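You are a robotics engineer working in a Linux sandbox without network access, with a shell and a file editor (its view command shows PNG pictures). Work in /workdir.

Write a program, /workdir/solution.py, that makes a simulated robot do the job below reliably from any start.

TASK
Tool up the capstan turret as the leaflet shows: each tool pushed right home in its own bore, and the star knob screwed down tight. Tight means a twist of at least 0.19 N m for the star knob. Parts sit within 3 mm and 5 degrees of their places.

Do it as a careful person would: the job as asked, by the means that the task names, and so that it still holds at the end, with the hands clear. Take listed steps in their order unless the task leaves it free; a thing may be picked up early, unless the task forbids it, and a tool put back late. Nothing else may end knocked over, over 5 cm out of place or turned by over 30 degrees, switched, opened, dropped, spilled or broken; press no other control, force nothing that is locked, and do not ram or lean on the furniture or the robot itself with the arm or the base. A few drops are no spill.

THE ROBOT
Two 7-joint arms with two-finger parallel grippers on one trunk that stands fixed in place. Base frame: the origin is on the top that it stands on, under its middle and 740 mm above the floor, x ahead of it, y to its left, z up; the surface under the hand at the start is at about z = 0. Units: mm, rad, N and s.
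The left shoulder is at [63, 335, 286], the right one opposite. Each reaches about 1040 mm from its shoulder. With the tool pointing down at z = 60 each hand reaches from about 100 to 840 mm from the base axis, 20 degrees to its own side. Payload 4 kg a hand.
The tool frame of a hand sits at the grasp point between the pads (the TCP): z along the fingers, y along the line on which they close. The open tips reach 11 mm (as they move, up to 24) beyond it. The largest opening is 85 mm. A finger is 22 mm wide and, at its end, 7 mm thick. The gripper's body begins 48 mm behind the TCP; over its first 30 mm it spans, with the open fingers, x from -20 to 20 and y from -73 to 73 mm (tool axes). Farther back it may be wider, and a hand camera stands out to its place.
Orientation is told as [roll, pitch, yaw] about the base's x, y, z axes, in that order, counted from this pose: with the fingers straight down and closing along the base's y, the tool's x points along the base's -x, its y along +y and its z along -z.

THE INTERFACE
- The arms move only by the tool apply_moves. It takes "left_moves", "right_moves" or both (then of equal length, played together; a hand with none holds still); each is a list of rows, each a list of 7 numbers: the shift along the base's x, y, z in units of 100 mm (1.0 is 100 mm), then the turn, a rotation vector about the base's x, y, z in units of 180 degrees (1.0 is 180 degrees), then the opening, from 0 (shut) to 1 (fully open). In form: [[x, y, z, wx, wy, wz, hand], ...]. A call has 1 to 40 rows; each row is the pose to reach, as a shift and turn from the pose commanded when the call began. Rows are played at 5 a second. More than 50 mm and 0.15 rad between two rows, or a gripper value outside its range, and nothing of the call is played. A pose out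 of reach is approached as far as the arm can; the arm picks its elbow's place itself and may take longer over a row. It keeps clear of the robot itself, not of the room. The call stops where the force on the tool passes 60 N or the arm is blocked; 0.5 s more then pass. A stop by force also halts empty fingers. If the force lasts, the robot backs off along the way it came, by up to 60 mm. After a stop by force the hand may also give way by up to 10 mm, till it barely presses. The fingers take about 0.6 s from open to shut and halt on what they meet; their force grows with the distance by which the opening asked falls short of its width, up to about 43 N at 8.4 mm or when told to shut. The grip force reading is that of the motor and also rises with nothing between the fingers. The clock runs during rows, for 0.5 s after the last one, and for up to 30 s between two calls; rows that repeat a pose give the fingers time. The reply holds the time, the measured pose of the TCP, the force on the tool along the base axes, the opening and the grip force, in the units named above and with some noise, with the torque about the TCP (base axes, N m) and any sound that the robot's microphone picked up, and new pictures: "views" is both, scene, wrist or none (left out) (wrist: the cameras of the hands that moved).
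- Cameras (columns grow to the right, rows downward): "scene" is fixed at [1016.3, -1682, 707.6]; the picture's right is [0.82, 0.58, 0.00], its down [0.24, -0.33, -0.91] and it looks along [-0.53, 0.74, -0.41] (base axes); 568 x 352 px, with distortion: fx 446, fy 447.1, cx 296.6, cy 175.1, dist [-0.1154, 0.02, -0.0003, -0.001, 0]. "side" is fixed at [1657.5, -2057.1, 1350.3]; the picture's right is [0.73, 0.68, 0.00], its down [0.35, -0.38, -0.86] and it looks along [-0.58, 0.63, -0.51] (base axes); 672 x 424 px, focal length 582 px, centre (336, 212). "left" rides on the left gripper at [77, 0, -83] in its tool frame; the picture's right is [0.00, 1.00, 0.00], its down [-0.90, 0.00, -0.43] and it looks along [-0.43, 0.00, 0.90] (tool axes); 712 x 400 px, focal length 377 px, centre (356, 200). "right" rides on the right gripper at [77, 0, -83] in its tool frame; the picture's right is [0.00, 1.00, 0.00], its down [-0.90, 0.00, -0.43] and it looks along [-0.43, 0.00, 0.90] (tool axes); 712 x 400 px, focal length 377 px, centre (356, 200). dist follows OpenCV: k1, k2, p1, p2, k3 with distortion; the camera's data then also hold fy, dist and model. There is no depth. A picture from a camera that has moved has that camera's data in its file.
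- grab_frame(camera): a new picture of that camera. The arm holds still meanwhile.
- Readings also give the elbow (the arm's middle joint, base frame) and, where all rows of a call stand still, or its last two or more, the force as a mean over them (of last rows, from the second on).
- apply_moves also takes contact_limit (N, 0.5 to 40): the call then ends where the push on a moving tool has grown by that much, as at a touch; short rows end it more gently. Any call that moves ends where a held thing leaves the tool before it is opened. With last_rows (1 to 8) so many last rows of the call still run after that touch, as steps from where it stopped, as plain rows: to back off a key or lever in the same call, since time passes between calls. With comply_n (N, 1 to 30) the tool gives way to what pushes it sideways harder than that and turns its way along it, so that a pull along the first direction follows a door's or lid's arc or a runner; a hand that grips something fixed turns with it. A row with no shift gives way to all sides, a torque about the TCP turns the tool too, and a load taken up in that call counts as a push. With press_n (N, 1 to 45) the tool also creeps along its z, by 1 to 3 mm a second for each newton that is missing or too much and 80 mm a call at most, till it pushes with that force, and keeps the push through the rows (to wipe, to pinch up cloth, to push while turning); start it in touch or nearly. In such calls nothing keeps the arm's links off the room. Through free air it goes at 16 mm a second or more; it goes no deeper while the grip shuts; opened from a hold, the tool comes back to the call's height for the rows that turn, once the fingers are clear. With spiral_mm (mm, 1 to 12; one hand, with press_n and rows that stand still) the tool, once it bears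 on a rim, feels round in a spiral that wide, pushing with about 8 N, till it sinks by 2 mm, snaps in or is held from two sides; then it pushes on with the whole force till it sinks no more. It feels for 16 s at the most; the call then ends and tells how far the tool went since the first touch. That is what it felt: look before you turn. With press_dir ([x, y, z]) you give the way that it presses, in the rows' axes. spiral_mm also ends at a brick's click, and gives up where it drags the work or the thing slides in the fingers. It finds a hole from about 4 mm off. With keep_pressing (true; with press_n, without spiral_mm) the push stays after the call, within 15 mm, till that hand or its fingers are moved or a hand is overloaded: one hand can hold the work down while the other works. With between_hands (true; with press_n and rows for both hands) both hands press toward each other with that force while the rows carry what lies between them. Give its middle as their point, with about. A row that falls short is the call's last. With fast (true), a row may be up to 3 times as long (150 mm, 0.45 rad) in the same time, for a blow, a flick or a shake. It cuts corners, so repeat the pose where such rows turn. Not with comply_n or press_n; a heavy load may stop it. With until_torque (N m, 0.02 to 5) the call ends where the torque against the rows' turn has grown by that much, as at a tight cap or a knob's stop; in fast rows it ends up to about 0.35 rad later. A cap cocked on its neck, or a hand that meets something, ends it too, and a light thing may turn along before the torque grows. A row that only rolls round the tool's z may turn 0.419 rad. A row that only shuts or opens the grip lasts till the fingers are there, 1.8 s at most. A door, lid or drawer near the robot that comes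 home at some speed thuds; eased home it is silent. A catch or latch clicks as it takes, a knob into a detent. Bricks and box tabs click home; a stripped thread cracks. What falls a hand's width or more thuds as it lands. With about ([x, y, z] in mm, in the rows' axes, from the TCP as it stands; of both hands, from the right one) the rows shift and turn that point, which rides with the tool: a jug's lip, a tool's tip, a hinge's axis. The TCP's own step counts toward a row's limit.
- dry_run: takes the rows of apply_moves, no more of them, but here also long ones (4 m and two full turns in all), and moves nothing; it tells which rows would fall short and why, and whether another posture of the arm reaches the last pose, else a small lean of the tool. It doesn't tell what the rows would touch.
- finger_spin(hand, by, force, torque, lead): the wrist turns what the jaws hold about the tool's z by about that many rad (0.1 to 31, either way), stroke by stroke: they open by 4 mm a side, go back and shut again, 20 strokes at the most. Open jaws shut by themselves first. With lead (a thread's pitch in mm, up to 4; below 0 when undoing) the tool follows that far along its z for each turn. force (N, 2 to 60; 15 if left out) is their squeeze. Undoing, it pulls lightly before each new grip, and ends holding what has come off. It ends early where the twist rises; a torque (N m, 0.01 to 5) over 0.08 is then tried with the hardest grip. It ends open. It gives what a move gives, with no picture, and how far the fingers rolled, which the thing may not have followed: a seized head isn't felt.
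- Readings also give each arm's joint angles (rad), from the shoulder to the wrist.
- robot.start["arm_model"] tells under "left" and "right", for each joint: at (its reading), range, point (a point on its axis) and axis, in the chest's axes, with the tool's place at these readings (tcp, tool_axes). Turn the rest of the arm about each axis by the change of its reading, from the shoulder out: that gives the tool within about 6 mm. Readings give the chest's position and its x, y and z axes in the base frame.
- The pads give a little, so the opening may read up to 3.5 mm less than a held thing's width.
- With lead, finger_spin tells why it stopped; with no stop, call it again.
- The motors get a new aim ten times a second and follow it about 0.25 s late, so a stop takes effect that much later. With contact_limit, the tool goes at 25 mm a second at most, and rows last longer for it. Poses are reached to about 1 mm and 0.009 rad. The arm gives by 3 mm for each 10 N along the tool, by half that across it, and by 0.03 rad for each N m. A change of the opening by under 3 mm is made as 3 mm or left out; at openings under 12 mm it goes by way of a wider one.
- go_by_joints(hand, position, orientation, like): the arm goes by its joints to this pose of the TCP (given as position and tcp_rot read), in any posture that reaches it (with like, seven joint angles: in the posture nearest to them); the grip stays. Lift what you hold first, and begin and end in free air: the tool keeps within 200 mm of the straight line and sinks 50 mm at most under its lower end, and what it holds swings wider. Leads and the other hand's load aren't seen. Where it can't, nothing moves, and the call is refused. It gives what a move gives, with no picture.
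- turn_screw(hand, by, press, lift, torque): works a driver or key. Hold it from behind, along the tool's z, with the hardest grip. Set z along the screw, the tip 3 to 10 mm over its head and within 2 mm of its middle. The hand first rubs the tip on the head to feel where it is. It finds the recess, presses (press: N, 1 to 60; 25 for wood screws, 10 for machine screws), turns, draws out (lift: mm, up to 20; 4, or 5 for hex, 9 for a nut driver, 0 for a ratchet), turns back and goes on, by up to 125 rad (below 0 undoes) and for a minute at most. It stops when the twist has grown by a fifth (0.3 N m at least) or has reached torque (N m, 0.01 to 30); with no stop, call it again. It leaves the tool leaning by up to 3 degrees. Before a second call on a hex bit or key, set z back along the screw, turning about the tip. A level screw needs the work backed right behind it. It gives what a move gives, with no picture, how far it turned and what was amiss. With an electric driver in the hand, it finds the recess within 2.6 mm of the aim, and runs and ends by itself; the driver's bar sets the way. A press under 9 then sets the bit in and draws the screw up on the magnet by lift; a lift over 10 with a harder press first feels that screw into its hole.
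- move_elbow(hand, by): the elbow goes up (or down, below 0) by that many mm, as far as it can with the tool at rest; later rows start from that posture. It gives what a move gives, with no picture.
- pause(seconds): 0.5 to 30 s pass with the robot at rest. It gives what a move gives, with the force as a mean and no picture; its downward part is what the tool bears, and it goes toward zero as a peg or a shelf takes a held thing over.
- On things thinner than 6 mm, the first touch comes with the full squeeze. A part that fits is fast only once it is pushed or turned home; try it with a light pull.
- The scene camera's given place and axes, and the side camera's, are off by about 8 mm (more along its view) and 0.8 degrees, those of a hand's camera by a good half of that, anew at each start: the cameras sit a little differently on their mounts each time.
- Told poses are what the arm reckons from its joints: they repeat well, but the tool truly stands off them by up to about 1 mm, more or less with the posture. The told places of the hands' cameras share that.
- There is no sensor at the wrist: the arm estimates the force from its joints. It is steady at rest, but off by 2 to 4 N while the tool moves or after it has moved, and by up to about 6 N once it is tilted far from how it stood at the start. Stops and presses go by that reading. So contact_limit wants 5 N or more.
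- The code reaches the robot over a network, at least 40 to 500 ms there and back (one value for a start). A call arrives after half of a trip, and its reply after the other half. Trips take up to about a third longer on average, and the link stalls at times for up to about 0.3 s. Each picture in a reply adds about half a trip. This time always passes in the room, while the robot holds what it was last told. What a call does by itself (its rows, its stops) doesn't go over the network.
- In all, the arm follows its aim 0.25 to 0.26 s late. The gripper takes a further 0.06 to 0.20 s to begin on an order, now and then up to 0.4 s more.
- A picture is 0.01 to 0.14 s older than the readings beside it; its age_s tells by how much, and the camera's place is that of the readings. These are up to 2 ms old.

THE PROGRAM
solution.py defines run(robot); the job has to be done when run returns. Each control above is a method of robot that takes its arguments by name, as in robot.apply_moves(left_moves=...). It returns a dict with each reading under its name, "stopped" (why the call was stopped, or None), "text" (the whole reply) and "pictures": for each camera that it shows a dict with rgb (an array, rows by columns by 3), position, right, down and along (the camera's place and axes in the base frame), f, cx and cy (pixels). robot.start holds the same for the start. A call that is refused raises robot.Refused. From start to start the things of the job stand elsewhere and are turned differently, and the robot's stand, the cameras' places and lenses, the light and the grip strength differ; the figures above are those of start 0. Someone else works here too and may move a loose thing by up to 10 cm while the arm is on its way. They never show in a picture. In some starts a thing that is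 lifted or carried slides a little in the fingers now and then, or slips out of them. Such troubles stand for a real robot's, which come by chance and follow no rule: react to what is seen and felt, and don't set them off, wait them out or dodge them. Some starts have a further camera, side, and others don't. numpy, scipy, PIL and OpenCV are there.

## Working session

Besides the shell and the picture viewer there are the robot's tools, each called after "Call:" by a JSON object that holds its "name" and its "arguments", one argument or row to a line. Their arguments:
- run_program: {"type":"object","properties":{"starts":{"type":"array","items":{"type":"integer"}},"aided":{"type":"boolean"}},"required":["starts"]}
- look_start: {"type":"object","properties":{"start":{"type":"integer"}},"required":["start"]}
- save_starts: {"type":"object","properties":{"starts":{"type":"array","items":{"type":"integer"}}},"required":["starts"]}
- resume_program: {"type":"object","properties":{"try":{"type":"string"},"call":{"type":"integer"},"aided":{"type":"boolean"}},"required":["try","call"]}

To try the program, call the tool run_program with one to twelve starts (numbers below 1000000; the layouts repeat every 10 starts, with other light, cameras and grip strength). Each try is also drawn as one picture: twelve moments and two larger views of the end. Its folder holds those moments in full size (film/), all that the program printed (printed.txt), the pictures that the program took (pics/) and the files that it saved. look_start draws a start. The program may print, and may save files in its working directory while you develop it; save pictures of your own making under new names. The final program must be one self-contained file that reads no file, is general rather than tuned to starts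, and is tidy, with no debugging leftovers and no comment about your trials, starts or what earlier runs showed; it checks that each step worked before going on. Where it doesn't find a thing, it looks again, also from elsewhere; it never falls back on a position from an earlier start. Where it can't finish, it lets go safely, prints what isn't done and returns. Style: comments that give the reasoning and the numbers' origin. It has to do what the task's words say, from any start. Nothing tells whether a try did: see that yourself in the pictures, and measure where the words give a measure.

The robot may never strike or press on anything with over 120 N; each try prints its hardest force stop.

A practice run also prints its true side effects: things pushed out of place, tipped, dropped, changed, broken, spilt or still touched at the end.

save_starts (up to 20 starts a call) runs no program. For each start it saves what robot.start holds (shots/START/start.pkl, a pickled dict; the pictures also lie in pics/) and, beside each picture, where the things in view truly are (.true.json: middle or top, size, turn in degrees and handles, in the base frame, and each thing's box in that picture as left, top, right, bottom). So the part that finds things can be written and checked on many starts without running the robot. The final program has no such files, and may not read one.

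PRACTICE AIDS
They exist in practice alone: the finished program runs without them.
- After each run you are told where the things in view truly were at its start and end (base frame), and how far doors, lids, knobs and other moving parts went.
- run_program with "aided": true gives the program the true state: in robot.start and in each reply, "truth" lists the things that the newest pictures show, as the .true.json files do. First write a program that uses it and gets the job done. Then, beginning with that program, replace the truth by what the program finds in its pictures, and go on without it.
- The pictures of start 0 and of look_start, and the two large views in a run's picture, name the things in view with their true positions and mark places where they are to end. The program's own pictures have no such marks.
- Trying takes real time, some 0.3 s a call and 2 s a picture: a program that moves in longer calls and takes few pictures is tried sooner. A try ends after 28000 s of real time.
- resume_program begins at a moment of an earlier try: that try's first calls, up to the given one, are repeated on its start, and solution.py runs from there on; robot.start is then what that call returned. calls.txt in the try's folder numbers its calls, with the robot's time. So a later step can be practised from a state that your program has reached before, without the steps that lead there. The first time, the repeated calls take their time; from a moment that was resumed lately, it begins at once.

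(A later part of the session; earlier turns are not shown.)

```bash
cd /workdir; mkdir -p tmp; python3 -c "
import pickle,json,numpy as np,cv2,os
for s in range(20):
    st=pickle.load(open(f'shots/{s}/start.pkl','rb'))
    print('==',s,st['left_position'],st['right_position'],st['right_tcp_rot'],st['chest position'],list(st['pictures']), st['pictures']['scene']['position'], st['pictures']['right']['rgb'].shape, st['pictures']['right']['f'],st['pictures']['right'].get('dist'))
    T={}
    for c in st['pictures']:
        for t in json.load(open(f'shots/{s}/pics/000_{c}.true.json'))['things']: T[t['name']]=t
    for n,t in T.items():
        if 'size' in t: print('   ',n,t['centre'],t['size'],t['yaw'],t['tilt'],t['foot_top_z'])
"

```

```text
== 0 [543.0, -21.0, 284.5] [208.8, -781.6, 291.8] [0.0, 0.0, 0.0] [-0.0, 0.1, 285.7] ['scene', 'right', 'left', 'side'] [ 1016.3 -1682.    707.6] (400, 712, 3) 376.7 None
    capstan turret [222.0, -639.0, 49.0] [210.0, 116.0, 98.0] 81.0 0 [0.0, 98.0]
    stock stop [416.0, -785.0, 13.0] [90.0, 26.0, 26.0] -76.0 0 [0.0, 26.0]
    countersink [346.0, -641.0, 14.0] [86.0, 27.0, 27.0] -60.0 0 [0.0, 27.0]
    drill chuck [58.0, -878.0, 17.0] [90.0, 33.0, 33.0] -89.0 180 [0.0, 33.0]
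    tap holder [207.0, -268.0, 27.0] [102.0, 29.0, 29.0] -15.0 0 [12.0, 41.0]
    knurling head [103.0, -1087.0, 19.0] [74.0, 37.0, 37.0] -82.0 68 [-6.0, 45.0]
    die holder [389.0, -444.0, 33.0] [62.0, 41.0, 41.0] 93.0 0 [12.0, 53.0]
    star knob [392.0, -335.0, 25.0] [45.0, 49.0, 26.0] 120.0 0 [12.0, 39.0]
    turret parts board [250.0, -979.0, 8.0] [220.0, 280.0, 15.0] 83.0 0 [0.0, 15.0]
    turret leaflet [-66.0, -661.0, 133.0] [420.0, 193.0, 265.0] 94.0 0 [0.0, 265.0]
    brown postal box [267.0, 170.0, 2.0] [163.0, 143.0, 3.0] 90.0 0 [0.0, 3.0]
== 1 [454.7, -67.1, 379.3] [373.2, -478.8, 352.9] [0.0, 0.0, 0.0] [-0.0, 0.1, 285.9] ['scene', 'right', 'left', 'side'] [ 1152.9 -1093.4   490.7] (400, 712, 3) 376.7 None
    capstan turret [221.0, -685.0, 49.0] [210.0, 116.0, 98.0] 97.0 0 [0.0, 98.0]
    stock stop [155.0, -1068.0, 25.0] [90.0, 26.0, 26.0] -137.0 0 [12.0, 38.0]
    countersink [179.0, -362.0, 26.0] [86.0, 27.0, 27.0] 23.0 0 [12.0, 39.0]
    drill chuck [384.0, -746.0, 17.0] [90.0, 33.0, 33.0] -60.0 0 [0.0, 33.0]
    tap holder [430.0, -307.0, 15.0] [102.0, 29.0, 29.0] 131.0 25 [-5.0, 35.0]
    knurling head [363.0, -1003.0, 31.0] [74.0, 37.0, 37.0] -134.0 0 [12.0, 49.0]
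    die holder [414.0, -484.0, 33.0] [62.0, 41.0, 41.0] 29.0 0 [12.0, 53.0]
    star knob [320.0, -392.0, 25.0] [45.0, 49.0, 26.0] 31.0 0 [12.0, 39.0]
    turret parts board [279.0, -396.0, 8.0] [220.0, 280.0, 15.0] 97.0 0 [0.0, 15.0]
== 2 [452.4, -82.4, 296.8] [461.7, -629.4, 275.6] [-0.001, -0.002, 0.0] [0.0, 0.0, 285.9] ['scene', 'right', 'left', 'side'] [989.5  72.3 487.7] (400, 712, 3) 376.7 None
    capstan turret [221.0, -658.0, 49.0] [210.0, 116.0, 98.0] 97.0 0 [0.0, 98.0]
    stock stop [157.0, -1085.0, 17.0] [90.0, 26.0, 26.0] -104.0 10 [-4.0, 37.0]
    countersink [359.0, -631.0, 14.0] [86.0, 27.0, 27.0] 152.0 0 [0.0, 27.0]
    drill chuck [306.0, -897.0, 29.0] [90.0, 33.0, 33.0] 39.0 0 [12.0, 45.0]
    tap holder [283.0, -429.0, 27.0] [102.0, 29.0, 29.0] -11.0 0 [12.0, 41.0]
    knurling head [387.0, -1016.0, 31.0] [74.0, 37.0, 37.0] -36.0 0 [12.0, 49.0]
    die holder [344.0, -221.0, 21.0] [62.0, 41.0, 41.0] 166.0 71 [-5.0, 47.0]
    star knob [427.0, -378.0, 14.0] [45.0, 49.0, 26.0] 172.0 4 [-1.0, 29.0]
    turret parts board [273.0, -364.0, 8.0] [220.0, 280.0, 15.0] 83.0 0 [0.0, 15.0]
    brown postal box [267.0, 170.0, 2.0] [163.0, 143.0, 3.0] 90.0 0 [0.0, 3.0]
== 3 [541.4, 44.6, 297.6] [457.0, -383.2, 334.8] [0.0, 0.0, 0.0] [-0.1, -0.0, 285.9] ['scene', 'right', 'left', 'side'] [  911.1 -1032.4   405.3] (400, 712, 3) 376.7 None
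    capstan turret [200.0, -330.0, 49.0] [210.0, 116.0, 98.0] 91.0 0 [0.0, 98.0]
    stock stop [286.0, -570.0, 25.0] [90.0, 26.0, 26.0] -17.0 0 [12.0, 38.0]
    countersink [314.0, 126.0, 16.0] [86.0, 27.0, 27.0] 62.0 9 [-4.0, 37.0]
    drill chuck [277.0, -696.0, 29.0] [90.0, 33.0, 33.0] -52.0 0 [12.0, 45.0]
    tap holder [45.0, 141.0, 15.0] [102.0, 29.0, 29.0] -122.0 66 [-4.0, 35.0]
    knurling head [323.0, -297.0, 19.0] [74.0, 37.0, 37.0] -128.0 0 [0.0, 37.0]
    die holder [386.0, -23.0, 33.0] [62.0, 41.0, 41.0] -157.0 0 [12.0, 53.0]
    star knob [297.0, 4.0, 25.0] [45.0, 49.0, 26.0] 26.0 0 [12.0, 39.0]
    turret parts board [237.0, -8.0, 8.0] [220.0, 280.0, 15.0] 93.0 0 [0.0, 15.0]
== 4 [458.3, -41.5, 379.4] [70.6, -805.4, 302.5] [0.0, 0.0, 0.0] [0.0, -0.1, 285.9] ['scene', 'right', 'left', 'side'] [  567.1 -1295.7   510.1] (400, 712, 3) 376.7 None
    capstan turret [246.0, -636.0, 49.0] [210.0, 116.0, 98.0] 86.0 0 [0.0, 98.0]
    stock stop [114.0, -765.0, 13.0] [90.0, 26.0, 26.0] 121.0 0 [0.0, 26.0]
    countersink [365.0, -664.0, 14.0] [86.0, 27.0, 27.0] -77.0 0 [0.0, 27.0]
    drill chuck [432.0, -842.0, 17.0] [90.0, 33.0, 33.0] -95.0 45 [-7.0, 40.0]
    tap holder [120.0, -587.0, 15.0] [102.0, 29.0, 29.0] 46.0 0 [0.0, 29.0]
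    knurling head [411.0, -750.0, 19.0] [74.0, 37.0, 37.0] -6.0 0 [0.0, 37.0]
    die holder [236.0, -438.0, 33.0] [62.0, 41.0, 41.0] -121.0 0 [12.0, 53.0]
    star knob [386.0, -297.0, 25.0] [45.0, 49.0, 26.0] 97.0 0 [12.0, 39.0]
    turret leaflet [-72.0, -632.0, 133.0] [420.0, 193.0, 265.0] 83.0 0 [0.0, 265.0]
    turret parts board [285.0, -970.0, 8.0] [220.0, 280.0, 15.0] 100.0 0 [0.0, 15.0]
== 5 [451.5, -84.6, 249.4] [62.1, -677.6, 310.8] [-0.002, 0.0, 0.0] [-0.0, 0.1, 285.8] ['scene', 'right', 'left', 'side'] [1018.9  102.6  380.7] (400, 712, 3) 376.7 None
    capstan turret [244.0, -639.0, 49.0] [210.0, 116.0, 98.0] 94.0 0 [0.0, 98.0]
    stock stop [316.0, -953.0, 25.0] [90.0, 26.0, 26.0] -176.0 23 [8.0, 41.0]
    countersink [459.0, -347.0, 14.0] [86.0, 27.0, 27.0] 122.0 0 [0.0, 27.0]
    drill chuck [384.0, -852.0, 29.0] [90.0, 33.0, 33.0] -105.0 0 [12.0, 45.0]
    tap holder [141.0, -235.0, 15.0] [102.0, 29.0, 29.0] -118.0 23 [-4.0, 34.0]
    knurling head [395.0, -664.0, 19.0] [74.0, 37.0, 37.0] -151.0 0 [0.0, 37.0]
    die holder [123.0, -566.0, 21.0] [62.0, 41.0, 41.0] -39.0 0 [0.0, 41.0]
    star knob [271.0, -274.0, 25.0] [45.0, 49.0, 26.0] 47.0 0 [12.0, 39.0]
    turret leaflet [-47.0, -686.0, 133.0] [420.0, 193.0, 265.0] 91.0 0 [0.0, 265.0]
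    turret parts board [291.0, -359.0, 8.0] [220.0, 280.0, 15.0] 95.0 0 [0.0, 15.0]
== 6 [459.1, -23.9, 379.3] [68.3, -805.5, 307.8] [-0.001, 0.0, 0.0] [0.1, 0.1, 285.8] ['scene', 'right', 'left', 'side'] [  743.  -1307.9   440.5] (400, 712, 3) 376.7 None
    capstan turret [222.0, -654.0, 49.0] [210.0, 116.0, 98.0] 85.0 0 [0.0, 98.0]
    stock stop [387.0, -906.0, 25.0] [90.0, 26.0, 26.0] 35.0 0 [12.0, 38.0]
    countersink [182.0, -429.0, 26.0] [86.0, 27.0, 27.0] -172.0 0 [12.0, 39.0]
    drill chuck [350.0, -761.0, 17.0] [90.0, 33.0, 33.0] -83.0 0 [0.0, 33.0]
    tap holder [206.0, -308.0, 27.0] [102.0, 29.0, 29.0] 77.0 0 [12.0, 41.0]
    knurling head [127.0, -917.0, 31.0] [74.0, 37.0, 37.0] -34.0 0 [12.0, 49.0]
    die holder [355.0, -524.0, 21.0] [62.0, 41.0, 41.0] 173.0 65 [-6.0, 48.0]
    star knob [396.0, -398.0, 25.0] [45.0, 49.0, 26.0] 55.0 0 [12.0, 39.0]
    turret leaflet [-90.0, -685.0, 133.0] [420.0, 193.0, 265.0] 94.0 0 [0.0, 265.0]
    turret parts board [256.0, -977.0, 8.0] [220.0, 280.0, 15.0] 82.0 0 [0.0, 15.0]
== 7 [454.7, -64.4, 370.9] [67.1, -680.4, 343.1] [0.0, 0.0, -0.002] [0.1, -0.1, 285.8] ['scene', 'right', 'left', 'side'] [  626.9 -1375.4   522.3] (400, 712, 3) 376.7 None
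    capstan turret [225.0, -695.0, 49.0] [210.0, 116.0, 98.0] 99.0 0 [0.0, 98.0]
    stock stop [229.0, -954.0, 25.0] [90.0, 26.0, 26.0] -64.0 0 [12.0, 38.0]
    countersink [237.0, -461.0, 26.0] [86.0, 27.0, 27.0] -40.0 0 [12.0, 39.0]
    drill chuck [334.0, -792.0, 17.0] [90.0, 33.0, 33.0] 97.0 0 [0.0, 33.0]
    tap holder [316.0, -253.0, 16.0] [102.0, 29.0, 29.0] 108.0 6 [-4.0, 36.0]
    knurling head [441.0, -880.0, 19.0] [74.0, 37.0, 37.0] -56.0 0 [0.0, 37.0]
    die holder [185.0, -235.0, 21.0] [62.0, 41.0, 41.0] 151.0 0 [0.0, 41.0]
    star knob [445.0, -363.0, 18.0] [45.0, 49.0, 26.0] -114.0 31 [-11.0, 46.0]
    turret leaflet [-103.0, -677.0, 133.0] [420.0, 193.0, 265.0] 82.0 0 [0.0, 265.0]
== 8 [539.3, -65.2, 290.9] [426.0, -460.0, 340.5] [-0.002, 0.0, 0.002] [-0.0, -0.1, 285.7] ['scene', 'right', 'left', 'side'] [ 846.1 -968.9  515.3] (400, 712, 3) 376.7 None
    capstan turret [200.0, -276.0, 49.0] [210.0, 116.0, 98.0] 89.0 0 [0.0, 98.0]
    stock stop [344.0, -442.0, 13.0] [90.0, 26.0, 26.0] 172.0 106 [-3.0, 29.0]
    countersink [132.0, -36.0, 26.0] [86.0, 27.0, 27.0] -59.0 0 [12.0, 39.0]
    drill chuck [148.0, -728.0, 29.0] [90.0, 33.0, 33.0] 118.0 0 [12.0, 45.0]
    tap holder [332.0, -100.0, 27.0] [102.0, 29.0, 29.0] -143.0 0 [12.0, 41.0]
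    knurling head [245.0, -510.0, 20.0] [74.0, 37.0, 37.0] 103.0 2 [-1.0, 40.0]
    die holder [69.0, -138.0, 21.0] [62.0, 41.0, 41.0] -163.0 0 [0.0, 41.0]
    star knob [368.0, 59.0, 14.0] [45.0, 49.0, 26.0] -58.0 4 [-1.0, 30.0]
    turret parts board [214.0, -5.0, 8.0] [220.0, 280.0, 15.0] 91.0 0 [0.0, 15.0]
== 9 [456.8, -51.8, 379.5] [171.4, -661.7, 341.7] [0.0, 0.0, 0.0] [-0.1, 0.0, 285.8] ['scene', 'right', 'left', 'side'] [ 805.2 -931.4  342.2] (400, 712, 3) 376.7 None
    capstan turret [211.0, -313.0, 49.0] [210.0, 116.0, 98.0] 93.0 0 [0.0, 98.0]
    stock stop [172.0, -609.0, 25.0] [90.0, 26.0, 26.0] -170.0 0 [12.0, 38.0]
    countersink [168.0, -169.0, 14.0] [86.0, 27.0, 27.0] -179.0 0 [0.0, 27.0]
    drill chuck [374.0, -602.0, 29.0] [90.0, 33.0, 33.0] -30.0 0 [12.0, 45.0]
    tap holder [289.0, -141.0, 27.0] [102.0, 29.0, 29.0] 29.0 0 [12.0, 41.0]
    knurling head [70.0, -449.0, 19.0] [74.0, 37.0, 37.0] -156.0 0 [0.0, 37.0]
    die holder [181.0, -71.0, 33.0] [62.0, 41.0, 41.0] -152.0 0 [12.0, 53.0]
    star knob [374.0, 41.0, 18.0] [45.0, 49.0, 26.0] 129.0 41 [-13.0, 50.0]
    turret parts board [224.0, -42.0, 8.0] [220.0, 280.0, 15.0] 92.0 0 [0.0, 15.0]
== 10 [452.9, -80.1, 304.0] [387.3, -497.3, 309.7] [0.0, 0.0, 0.001] [-0.0, -0.0, 285.7] ['scene', 'right', 'left', 'side'] [  996.8 -1265.    603.8] (400, 712, 3) 376.7 None
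    capstan turret [222.0, -639.0, 49.0] [210.0, 116.0, 98.0] 81.0 0 [0.0, 98.0]
    stock stop [416.0, -785.0, 13.0] [90.0, 26.0, 26.0] -76.0 0 [0.0, 26.0]
    countersink [346.0, -641.0, 14.0] [86.0, 27.0, 27.0] -60.0 0 [0.0, 27.0]
    drill chuck [58.0, -878.0, 17.0] [90.0, 33.0, 33.0] -89.0 180 [0.0, 33.0]
    tap holder [207.0, -268.0, 27.0] [102.0, 29.0, 29.0] -15.0 0 [12.0, 41.0]
    knurling head [103.0, -1087.0, 19.0] [74.0, 37.0, 37.0] -82.0 68 [-6.0, 45.0]
    die holder [389.0, -444.0, 33.0] [62.0, 41.0, 41.0] 93.0 0 [12.0, 53.0]
    star knob [392.0, -335.0, 25.0] [45.0, 49.0, 26.0] 120.0 0 [12.0, 39.0]
    turret parts board [281.0, -369.0, 8.0] [220.0, 280.0, 15.0] 85.0 0 [0.0, 15.0]
    brown postal box [267.0, 170.0, 2.0] [163.0, 143.0, 3.0] 90.0 0 [0.0, 3.0]
== 11 [454.8, -67.9, 380.1] [69.1, -680.0, 370.9] [0.0, 0.0, -0.002] [-0.1, 0.1, 285.8] ['scene', 'right', 'left', 'side'] [  781.4 -1455.4   387. ] (400, 712, 3) 376.7 None
    capstan turret [221.0, -685.0, 49.0] [210.0, 116.0, 98.0] 97.0 0 [0.0, 98.0]
    stock stop [155.0, -1068.0, 25.0] [90.0, 26.0, 26.0] -137.0 0 [12.0, 38.0]
    countersink [179.0, -362.0, 26.0] [86.0, 27.0, 27.0] 23.0 0 [12.0, 39.0]
    drill chuck [384.0, -746.0, 17.0] [90.0, 33.0, 33.0] -60.0 0 [0.0, 33.0]
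    tap holder [430.0, -307.0, 15.0] [102.0, 29.0, 29.0] 131.0 25 [-5.0, 35.0]
    knurling head [363.0, -1003.0, 31.0] [74.0, 37.0, 37.0] -134.0 0 [12.0, 49.0]
    die holder [414.0, -484.0, 33.0] [62.0, 41.0, 41.0] 29.0 0 [12.0, 53.0]
    star knob [320.0, -392.0, 25.0] [45.0, 49.0, 26.0] 31.0 0 [12.0, 39.0]
    turret leaflet [-69.0, -700.0, 133.0] [420.0, 193.0, 265.0] 103.0 0 [0.0, 265.0]
== 12 [455.5, -64.2, 379.5] [66.5, -804.8, 289.6] [0.0, 0.0, -0.002] [0.1, 0.1, 285.7] ['scene', 'right', 'left', 'side'] [983.5  54.4 602.9] (400, 712, 3) 376.7 None
    capstan turret [221.0, -658.0, 49.0] [210.0, 116.0, 98.0] 97.0 0 [0.0, 98.0]
    stock stop [157.0, -1085.0, 17.0] [90.0, 26.0, 26.0] -104.0 10 [-4.0, 37.0]
    countersink [359.0, -631.0, 14.0] [86.0, 27.0, 27.0] 152.0 0 [0.0, 27.0]
    drill chuck [306.0, -897.0, 29.0] [90.0, 33.0, 33.0] 39.0 0 [12.0, 45.0]
    tap holder [283.0, -429.0, 27.0] [102.0, 29.0, 29.0] -11.0 0 [12.0, 41.0]
    knurling head [387.0, -1016.0, 31.0] [74.0, 37.0, 37.0] -36.0 0 [12.0, 49.0]
    die holder [344.0, -221.0, 21.0] [62.0, 41.0, 41.0] 166.0 71 [-5.0, 47.0]
    star knob [427.0, -378.0, 14.0] [45.0, 49.0, 26.0] 172.0 4 [-1.0, 29.0]
    turret leaflet [-81.0, -661.0, 133.0] [420.0, 193.0, 265.0] 85.0 0 [0.0, 265.0]
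    turret parts board [258.0, -985.0, 8.0] [220.0, 280.0, 15.0] 70.0 0 [0.0, 15.0]
== 13 [458.6, 29.3, 379.4] [498.9, -504.3, 277.3] [0.0, 0.0, 0.0] [-0.1, -0.0, 285.8] ['scene', 'right', 'left', 'side'] [ 1553.2 -1420.1   594. ] (400, 712, 3) 376.7 None
    capstan turret [200.0, -330.0, 49.0] [210.0, 116.0, 98.0] 91.0 0 [0.0, 98.0]
    stock stop [286.0, -570.0, 25.0] [90.0, 26.0, 26.0] -17.0 0 [12.0, 38.0]
    countersink [314.0, 126.0, 16.0] [86.0, 27.0, 27.0] 62.0 9 [-4.0, 37.0]
    drill chuck [277.0, -696.0, 29.0] [90.0, 33.0, 33.0] -52.0 0 [12.0, 45.0]
    tap holder [45.0, 141.0, 15.0] [102.0, 29.0, 29.0] -122.0 66 [-4.0, 35.0]
    knurling head [323.0, -297.0, 19.0] [74.0, 37.0, 37.0] -128.0 0 [0.0, 37.0]
    die holder [386.0, -23.0, 33.0] [62.0, 41.0, 41.0] -157.0 0 [12.0, 53.0]
    star knob [297.0, 4.0, 25.0] [45.0, 49.0, 26.0] 26.0 0 [12.0, 39.0]
    turret parts board [237.0, -8.0, 8.0] [220.0, 280.0, 15.0] 93.0 0 [0.0, 15.0]
== 14 [460.2, -1.7, 360.6] [62.0, -677.0, 373.7] [-0.002, 0.0, 0.002] [-0.1, -0.0, 285.7] ['scene', 'right', 'left', 'side'] [  629.  -1312.2   344.5] (400, 712, 3) 376.7 None
    capstan turret [246.0, -636.0, 49.0] [210.0, 116.0, 98.0] 86.0 0 [0.0, 98.0]
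    stock stop [114.0, -765.0, 13.0] [90.0, 26.0, 26.0] 121.0 0 [0.0, 26.0]
    countersink [365.0, -664.0, 14.0] [86.0, 27.0, 27.0] -77.0 0 [0.0, 27.0]
    drill chuck [432.0, -842.0, 17.0] [90.0, 33.0, 33.0] -95.0 45 [-7.0, 40.0]
    tap holder [120.0, -587.0, 15.0] [102.0, 29.0, 29.0] 46.0 0 [0.0, 29.0]
    knurling head [411.0, -750.0, 19.0] [74.0, 37.0, 37.0] -6.0 0 [0.0, 37.0]
    die holder [236.0, -438.0, 33.0] [62.0, 41.0, 41.0] -121.0 0 [12.0, 53.0]
    star knob [386.0, -297.0, 25.0] [45.0, 49.0, 26.0] 97.0 0 [12.0, 39.0]
    turret leaflet [-72.0, -632.0, 133.0] [420.0, 193.0, 265.0] 83.0 0 [0.0, 265.0]
    brown postal box [267.0, 170.0, 2.0] [163.0, 143.0, 3.0] 90.0 0 [0.0, 3.0]
== 15 [452.0, -82.4, 279.1] [62.2, -676.2, 342.5] [0.0, 0.0, 0.0] [0.1, -0.0, 285.8] ['scene', 'right', 'left', 'side'] [1237.9  317.   589.6] (400, 712, 3) 376.7 None
    capstan turret [243.0, -639.0, 49.0] [210.0, 116.0, 98.0] 94.0 0 [0.0, 98.0]
    stock stop [316.0, -953.0, 25.0] [90.0, 26.0, 26.0] -176.0 23 [8.0, 41.0]
    countersink [459.0, -347.0, 14.0] [86.0, 27.0, 27.0] 122.0 0 [0.0, 27.0]
    drill chuck [384.0, -852.0, 29.0] [90.0, 33.0, 33.0] -105.0 0 [12.0, 45.0]
    tap holder [141.0, -236.0, 15.0] [102.0, 29.0, 29.0] -118.0 23 [-4.0, 34.0]
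    knurling head [395.0, -664.0, 19.0] [74.0, 37.0, 37.0] -151.0 0 [0.0, 37.0]
    die holder [123.0, -566.0, 21.0] [62.0, 41.0, 41.0] -39.0 0 [0.0, 41.0]
    star knob [271.0, -275.0, 25.0] [45.0, 49.0, 26.0] 47.0 0 [12.0, 39.0]
    turret leaflet [-47.0, -686.0, 133.0] [420.0, 193.0, 265.0] 91.0 0 [0.0, 265.0]
    brown postal box [267.0, 170.0, 2.0] [163.0, 143.0, 3.0] 90.0 0 [0.0, 3.0]
== 16 [542.6, -31.8, 295.9] [62.3, -676.5, 315.7] [0.0, 0.0, 0.0] [-0.0, 0.1, 285.8] ['scene', 'right', 'left', 'side'] [ 1010.1 -1508.4   651.6] (400, 712, 3) 376.7 None
    capstan turret [221.0, -654.0, 49.0] [210.0, 116.0, 98.0] 85.0 0 [0.0, 98.0]
    stock stop [387.0, -906.0, 25.0] [90.0, 26.0, 26.0] 35.0 0 [12.0, 38.0]
    countersink [182.0, -429.0, 26.0] [86.0, 27.0, 27.0] -172.0 0 [12.0, 39.0]
    drill chuck [350.0, -761.0, 17.0] [90.0, 33.0, 33.0] -83.0 0 [0.0, 33.0]
    tap holder [206.0, -309.0, 27.0] [102.0, 29.0, 29.0] 77.0 0 [12.0, 41.0]
    knurling head [127.0, -917.0, 31.0] [74.0, 37.0, 37.0] -34.0 0 [12.0, 49.0]
    die holder [355.0, -524.0, 21.0] [62.0, 41.0, 41.0] 173.0 65 [-6.0, 48.0]
    star knob [396.0, -398.0, 25.0] [45.0, 49.0, 26.0] 55.0 0 [12.0, 39.0]
    turret leaflet [-90.0, -685.0, 133.0] [420.0, 193.0, 265.0] 94.0 0 [0.0, 265.0]
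== 17 [369.3, -73.3, 345.2] [71.6, -677.5, 358.4] [0.0, 0.0, 0.0] [0.0, 0.1, 285.8] ['scene', 'right', 'left', 'side'] [877.1 160.9 335.7] (400, 712, 3) 376.7 None
    capstan turret [225.0, -695.0, 49.0] [210.0, 116.0, 98.0] 99.0 0 [0.0, 98.0]
    stock stop [229.0, -954.0, 25.0] [90.0, 26.0, 26.0] -64.0 0 [12.0, 38.0]
    countersink [237.0, -461.0, 26.0] [86.0, 27.0, 27.0] -40.0 0 [12.0, 39.0]
    drill chuck [334.0, -792.0, 17.0] [90.0, 33.0, 33.0] 97.0 0 [0.0, 33.0]
    tap holder [316.0, -253.0, 16.0] [102.0, 29.0, 29.0] 108.0 6 [-4.0, 36.0]
    knurling head [440.0, -880.0, 19.0] [74.0, 37.0, 37.0] -56.0 0 [0.0, 37.0]
    die holder [185.0, -235.0, 21.0] [62.0, 41.0, 41.0] 151.0 0 [0.0, 41.0]
    star knob [445.0, -363.0, 18.0] [45.0, 49.0, 26.0] -114.0 31 [-11.0, 46.0]
    turret leaflet [-103.0, -677.0, 133.0] [420.0, 193.0, 265.0] 82.0 0 [0.0, 265.0]
    brown postal box [267.0, 170.0, 2.0] [163.0, 143.0, 3.0] 90.0 0 [0.0, 3.0]
== 18 [370.3, -69.7, 359.9] [390.5, -490.9, 340.6] [0.0, 0.0, 0.0] [-0.1, -0.1, 285.9] ['scene', 'right', 'left', 'side'] [575.5 487.6 412.4] (400, 712, 3) 376.7 None
    capstan turret [200.0, -276.0, 49.0] [210.0, 116.0, 98.0] 89.0 0 [0.0, 98.0]
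    stock stop [344.0, -442.0, 13.0] [90.0, 26.0, 26.0] 172.0 106 [-3.0, 29.0]
    countersink [132.0, -36.0, 26.0] [86.0, 27.0, 27.0] -59.0 0 [12.0, 39.0]
    drill chuck [148.0, -728.0, 29.0] [90.0, 33.0, 33.0] 118.0 0 [12.0, 45.0]
    tap holder [332.0, -100.0, 27.0] [102.0, 29.0, 29.0] -143.0 0 [12.0, 41.0]
    knurling head [245.0, -510.0, 20.0] [74.0, 37.0, 37.0] 103.0 2 [-1.0, 40.0]
    die holder [69.0, -138.0, 21.0] [62.0, 41.0, 41.0] -163.0 0 [0.0, 41.0]
    star knob [368.0, 59.0, 14.0] [45.0, 49.0, 26.0] -58.0 4 [-1.0, 30.0]
    turret parts board [237.0, -634.0, 8.0] [220.0, 280.0, 15.0] 102.0 0 [0.0, 15.0]
== 19 [368.6, -73.1, 360.2] [374.9, -541.9, 366.2] [0.0, 0.0, 0.0] [0.0, -0.0, 285.8] ['scene', 'right', 'left', 'side'] [ 872.8 -867.1  349.6] (400, 712, 3) 376.7 None
    capstan turret [211.0, -313.0, 49.0] [210.0, 116.0, 98.0] 93.0 0 [0.0, 98.0]
    stock stop [172.0, -609.0, 25.0] [90.0, 26.0, 26.0] -170.0 0 [12.0, 38.0]
    countersink [168.0, -169.0, 14.0] [86.0, 27.0, 27.0] -179.0 0 [0.0, 27.0]
    drill chuck [374.0, -602.0, 29.0] [90.0, 33.0, 33.0] -30.0 0 [12.0, 45.0]
    tap holder [289.0, -141.0, 27.0] [102.0, 29.0, 29.0] 29.0 0 [12.0, 41.0]
    knurling head [70.0, -449.0, 19.0] [74.0, 37.0, 37.0] -156.0 0 [0.0, 37.0]
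    die holder [181.0, -71.0, 33.0] [62.0, 41.0, 41.0] -152.0 0 [12.0, 53.0]
    star knob [374.0, 41.0, 18.0] [45.0, 49.0, 26.0] 129.0 41 [-13.0, 50.0]
    turret parts board [246.0, -623.0, 8.0] [220.0, 280.0, 15.0] 94.0 0 [0.0, 15.0]
```

```bash
cd /workdir; python3 -c "
import pickle,json,numpy as np,cv2,os
for cam,w in (('scene',3),('right',2)):
  for b in (0,):
    ims=[]
    for s in range(b,b+10):
        im=cv2.imread(f'shots/{s}/pics/000_{cam}.png')
        im=cv2.resize(im,(640,380) if cam=='scene' else (712,400))
        cv2.putText(im,str(s),(5,25),0,1,(0,0,255),2)
        ims.append(im)
    while len(ims)%w: ims.append(ims[0]*0)
    cv2.imwrite(f'tmp/m_{cam}_{b}.png',np.vstack([np.hstack(ims[i:i+w]) for i in range(0,len(ims),w)]))
"

```

```text
(no output)
```

View /workdir/tmp/m_scene_0.png

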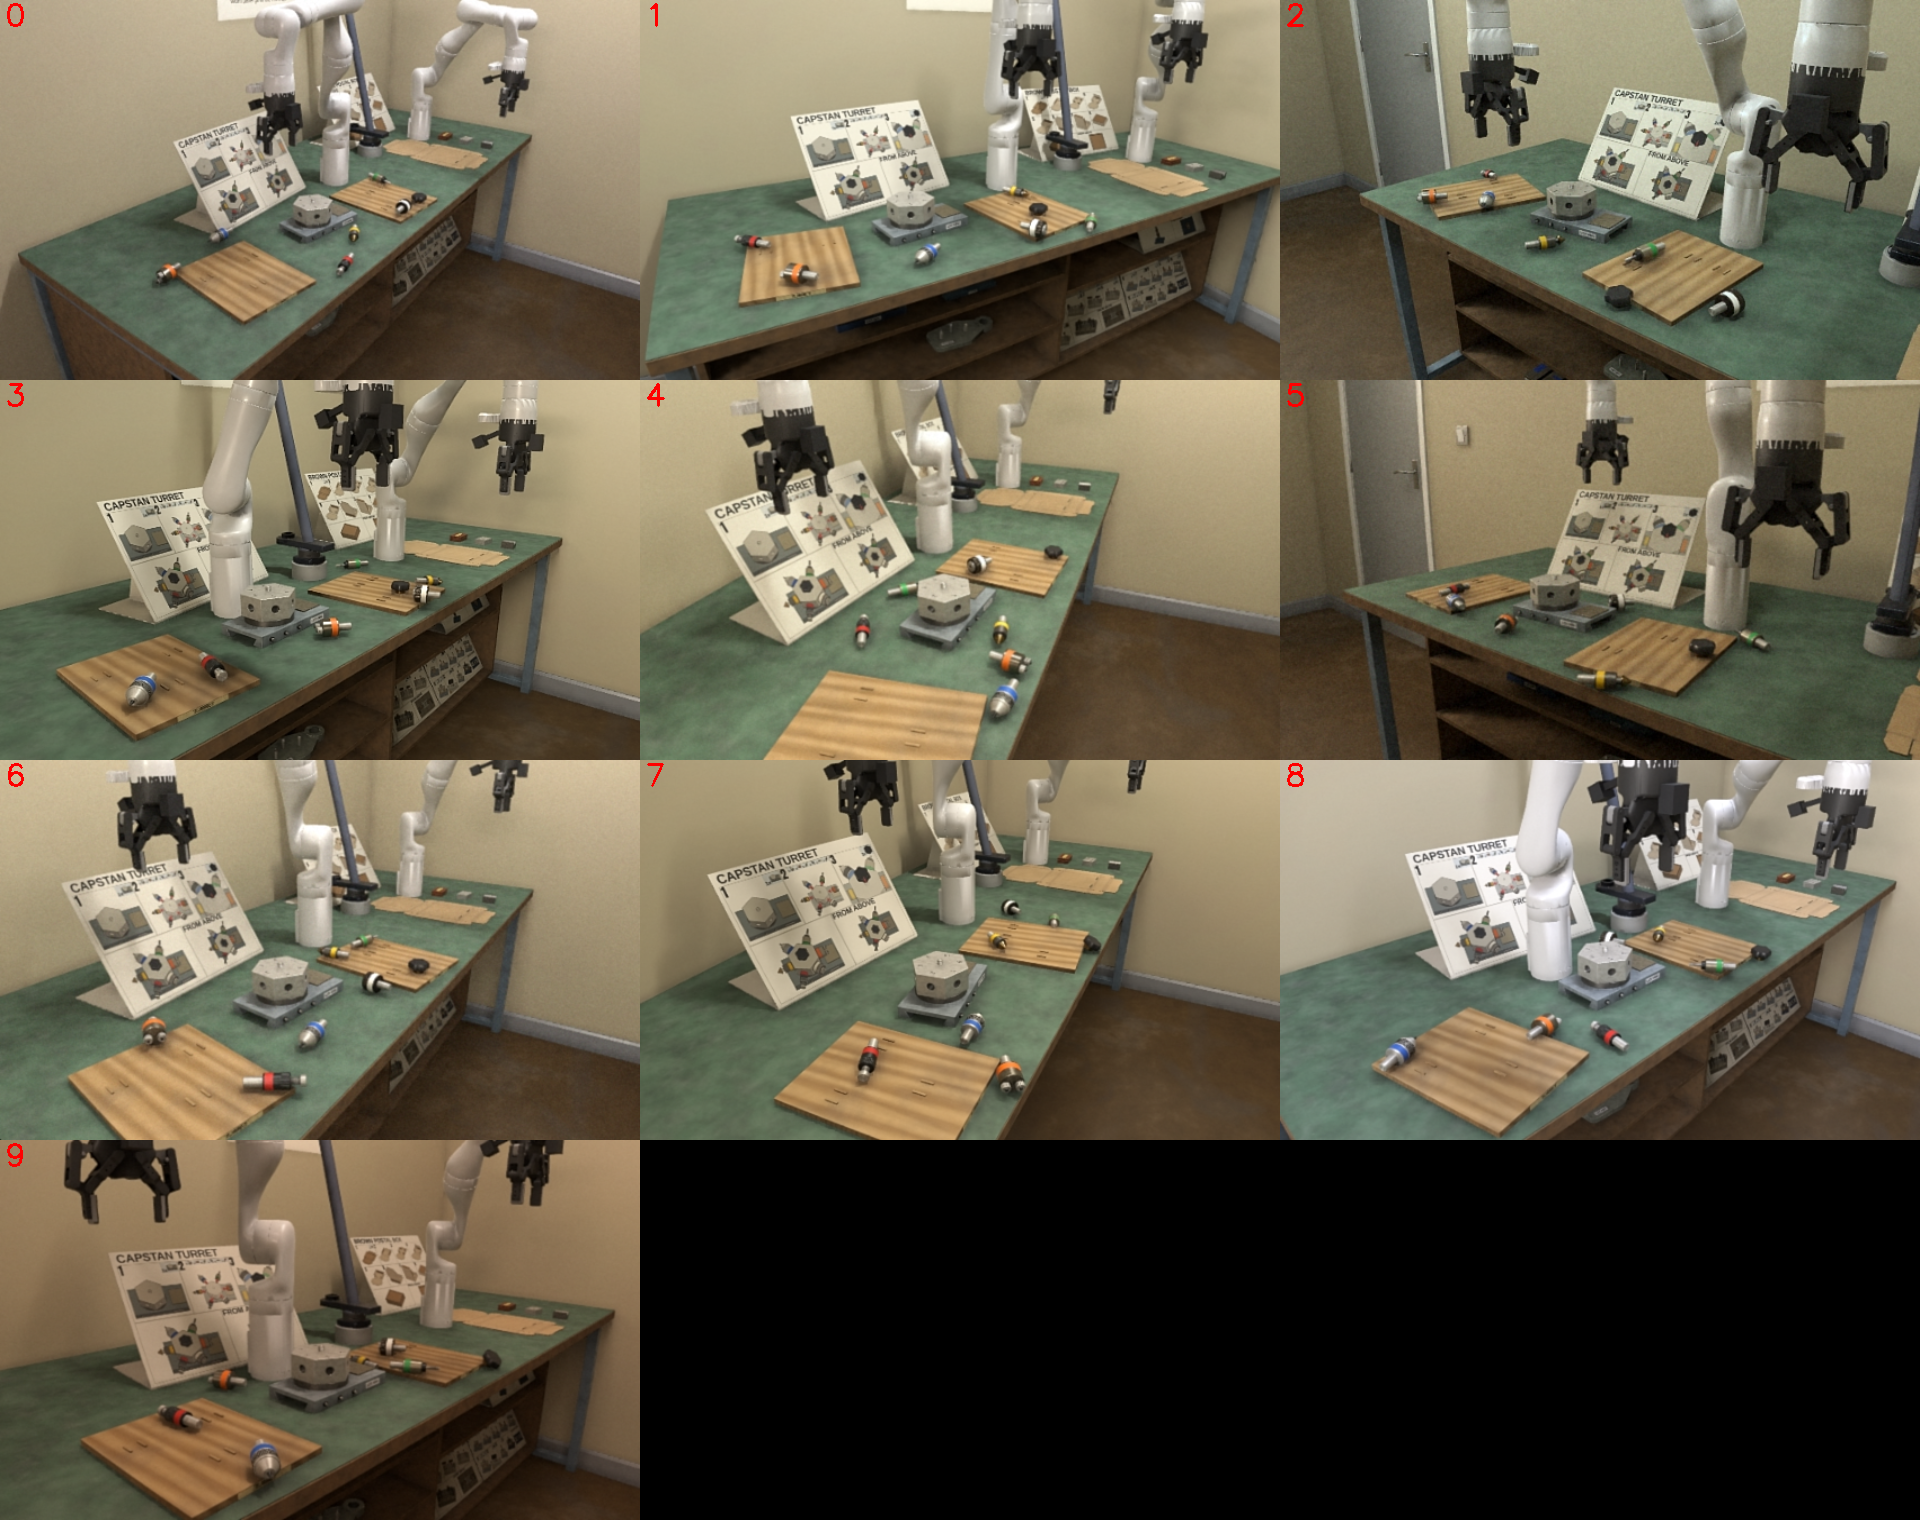

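View /workdir/tmp/m_right_0.png

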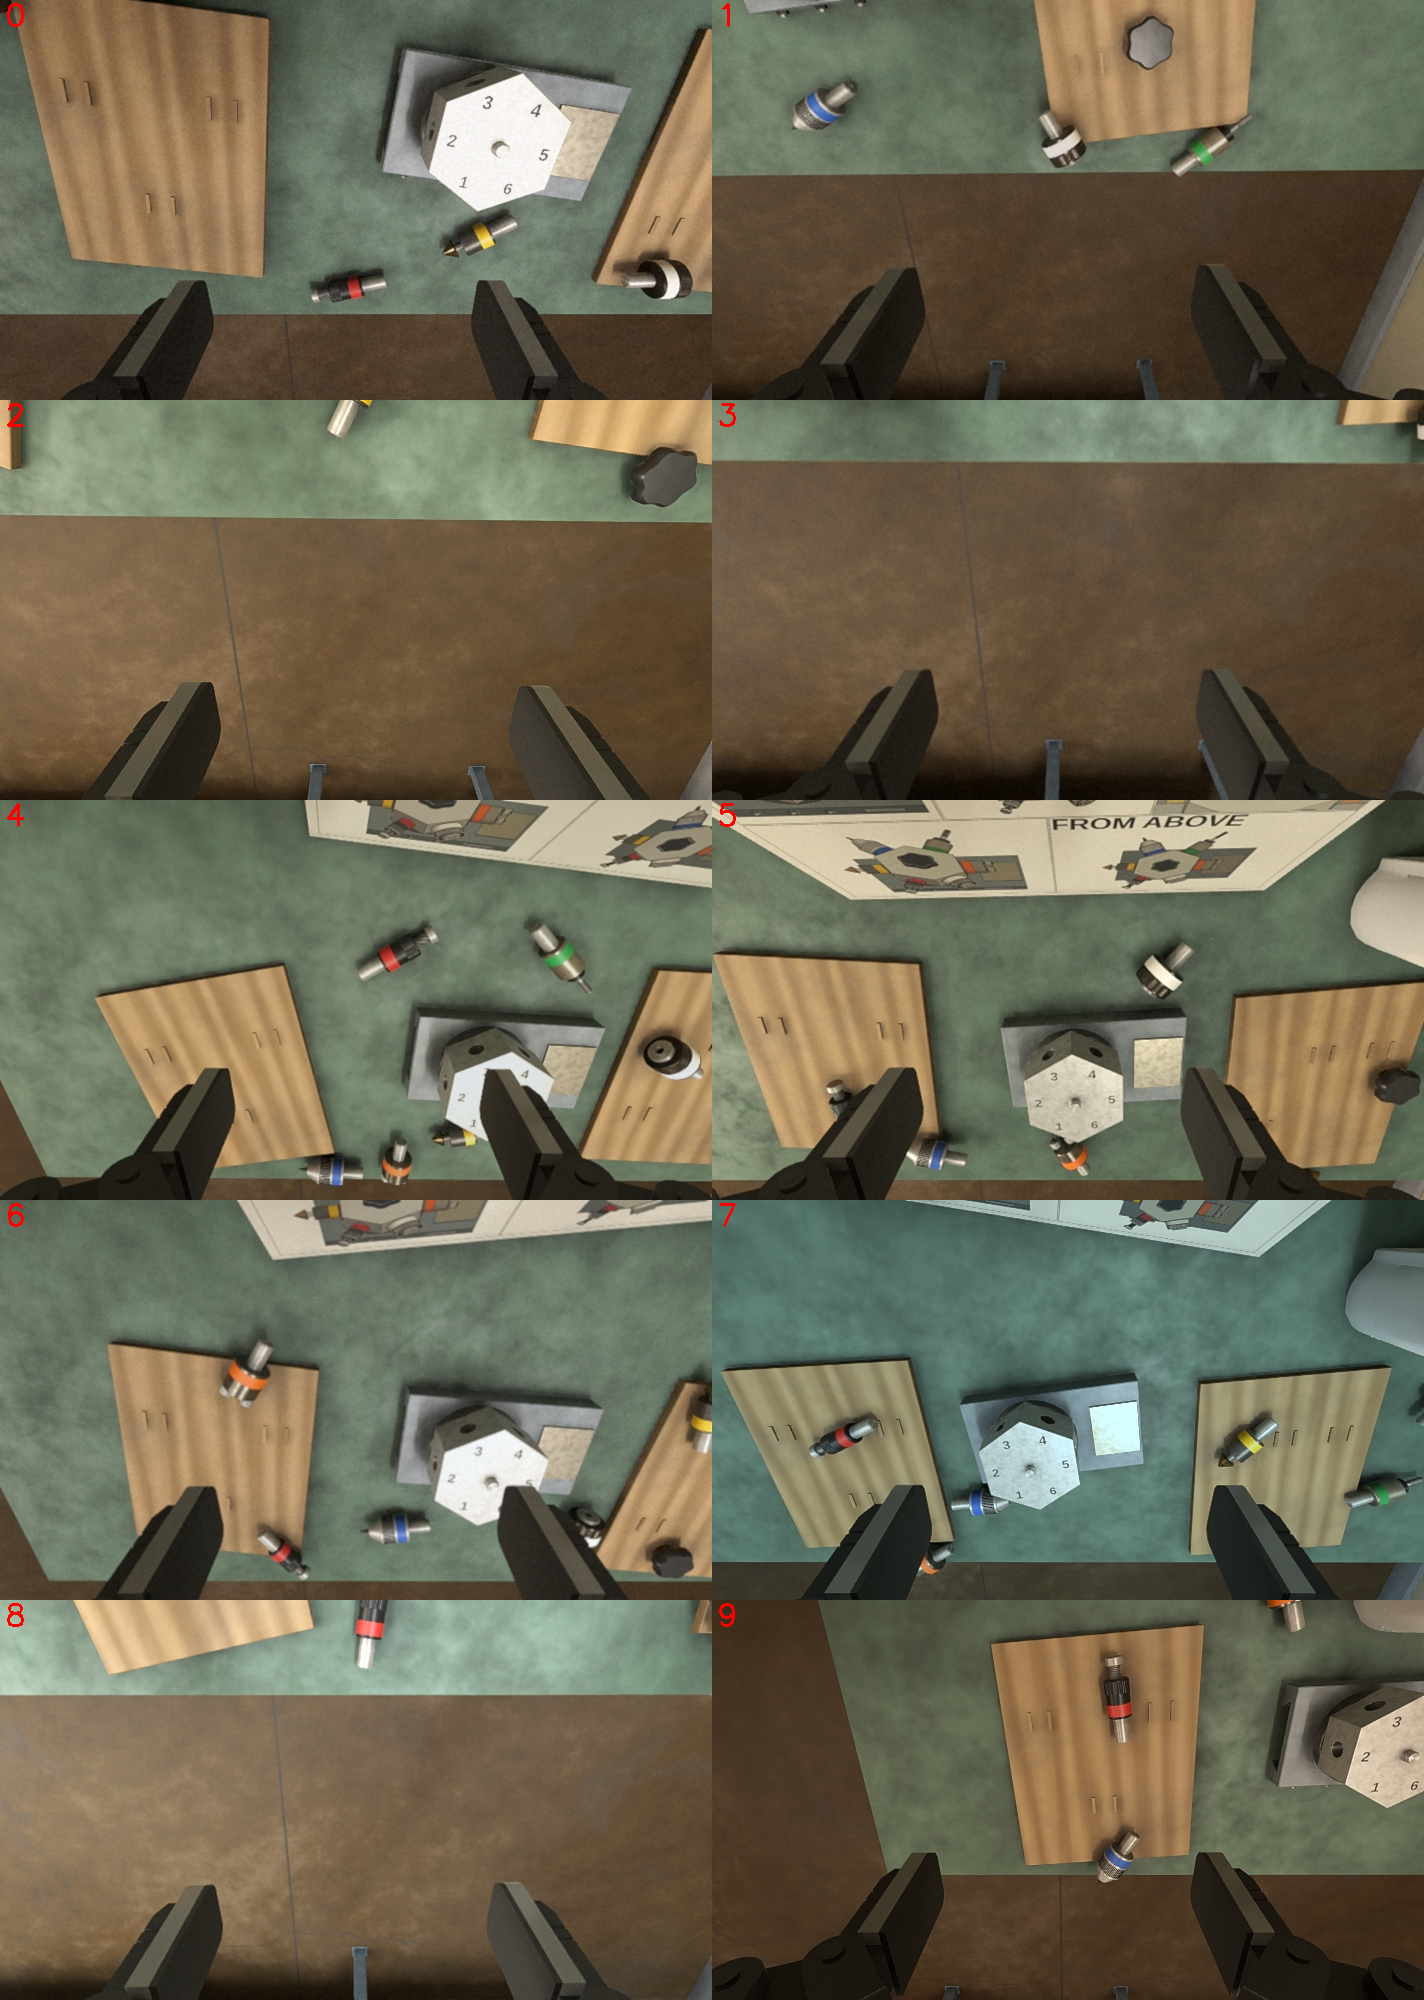

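```bash
cd /workdir; cat > lib0.py <<'EOF'
import numpy as np, cv2, pickle
from scipy.spatial.transform import Rotation as Rot
R0=np.diag([-1.,1,-1])
CAM_P=np.array([77.,0,-83]); 
CAM_R=np.array([[0,1,0],[-0.902,0,-0.431],[-0.431,0,0.902]]).T
def rpy2R(r): return Rot.from_euler('xyz',r).as_matrix()@R0
def R2rpy(R): return Rot.from_matrix(R@R0.T).as_euler('xyz')
def down(yaw): return rpy2R([0,0,yaw])
def unit(v): v=np.asarray(v,float); return v/np.linalg.norm(v)
class H:
    def __init__(s,robot): s.r=robot; s.last=robot.start; s.g={'left':1.,'right':1.}; s.n=0
    def pose(s,h): return np.array(s.last[h+'_position'],float), rpy2R(s.last[h+'_tcp_rot'])
    def rows(s,h,p,R,g=None,step=45,ang=0.13):
        p0,Ra=s.pose(h); d=np.asarray(p,float)-p0; w=Rot.from_matrix(R@Ra.T).as_rotvec()
        n=max(1,int(np.ceil(max(np.linalg.norm(d)/step,np.linalg.norm(w)/ang))))
        g=s.g[h] if g is None else g
        return [[*(d*k/n/100),*(w*k/n/np.pi),g] for k in range(1,n+1)]
    def go(s,h,p,R,g=None,step=45,ang=0.13,**kw):
        rows=s.rows(h,p,R,g,step,ang)
        if g is not None: s.g[h]=g
        s.last=s.r.apply_moves(**{h+'_moves':[[float(x) for x in r] for r in rows[:40]]},**kw)
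        q,Q=s.pose(h)
        print('go',h,np.round(p,1),'->',q,'err',np.round(Rot.from_matrix(R@Q.T).as_rotvec(),3),'F',s.last[h+'_contact_force'],'w',s.last[h+'_grip_width'],'q',s.last[h+'_joint angles'],s.last['stopped'])
        return s.last
    def joints(s,h,p,R,like=None):
        kw={} if like is None else {'like':[float(x) for x in like]}
        s.last=s.r.go_by_joints(hand=h,position=[float(x) for x in p],orientation=[float(x) for x in R2rpy(R)],**kw)
        print('joints',s.last['text'])
    def pic(s,cam,name):
        r=s.r.grab_frame(camera=cam); p=r['pictures'][cam]
        pickle.dump({k:v for k,v in r.items()},open(f'{name}.pkl','wb'))
        cv2.imwrite(f'{name}.png',p['rgb'][...,::-1]); return p
def cam_pose(eye,target,up=(0,0,1)):
    a=unit(np.array(target,float)-eye); r=unit(np.cross(a,up)); d=np.cross(a,r)
    Rc=np.array([r,d,a]).T; R=Rot.from_matrix(Rc@CAM_R.T).as_matrix()
    return np.array(eye)-R@CAM_P,R
EOF
cat > ex1.py <<'EOF'
def run(robot):
    h=H(robot)
    print([m for m in dir(robot) if not m.startswith('_')])
    h.go('right',[222,-650,300],down(0))
    h.pic('right','a0')
    # leaflet
    c=np.array([-66,-661,133.]); n=unit([np.cos(np.radians(4))*0.85,np.sin(np.radians(4))*0.85,0.52]); t=unit(np.cross([0,0,1],n)); u=np.cross(n,t)
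    p,R=cam_pose(c+n*330,c,up=(0,0,-1))
    print(p,R2rpy(R))
    print(robot.dry_run(right_moves=[[float(x) for x in r] for r in h.rows('right',p,R)])['text'])
    h.go('right',p,R); h.pic('right','a1')
    for i,(a,b) in enumerate([(-130,60),(0,60),(130,60),(100,-30),(-100,-30)]):
        cc=c+t*a+u*b
        p,R=cam_pose(cc+n*200,cc+u*(20 if b>0 else -15),up=(0,0,-1))
        h.go('right',p,R); h.pic('right',f'b{i}')
EOF
cat lib0.py ex1.py > solution.py
```

```text
(no output)
```

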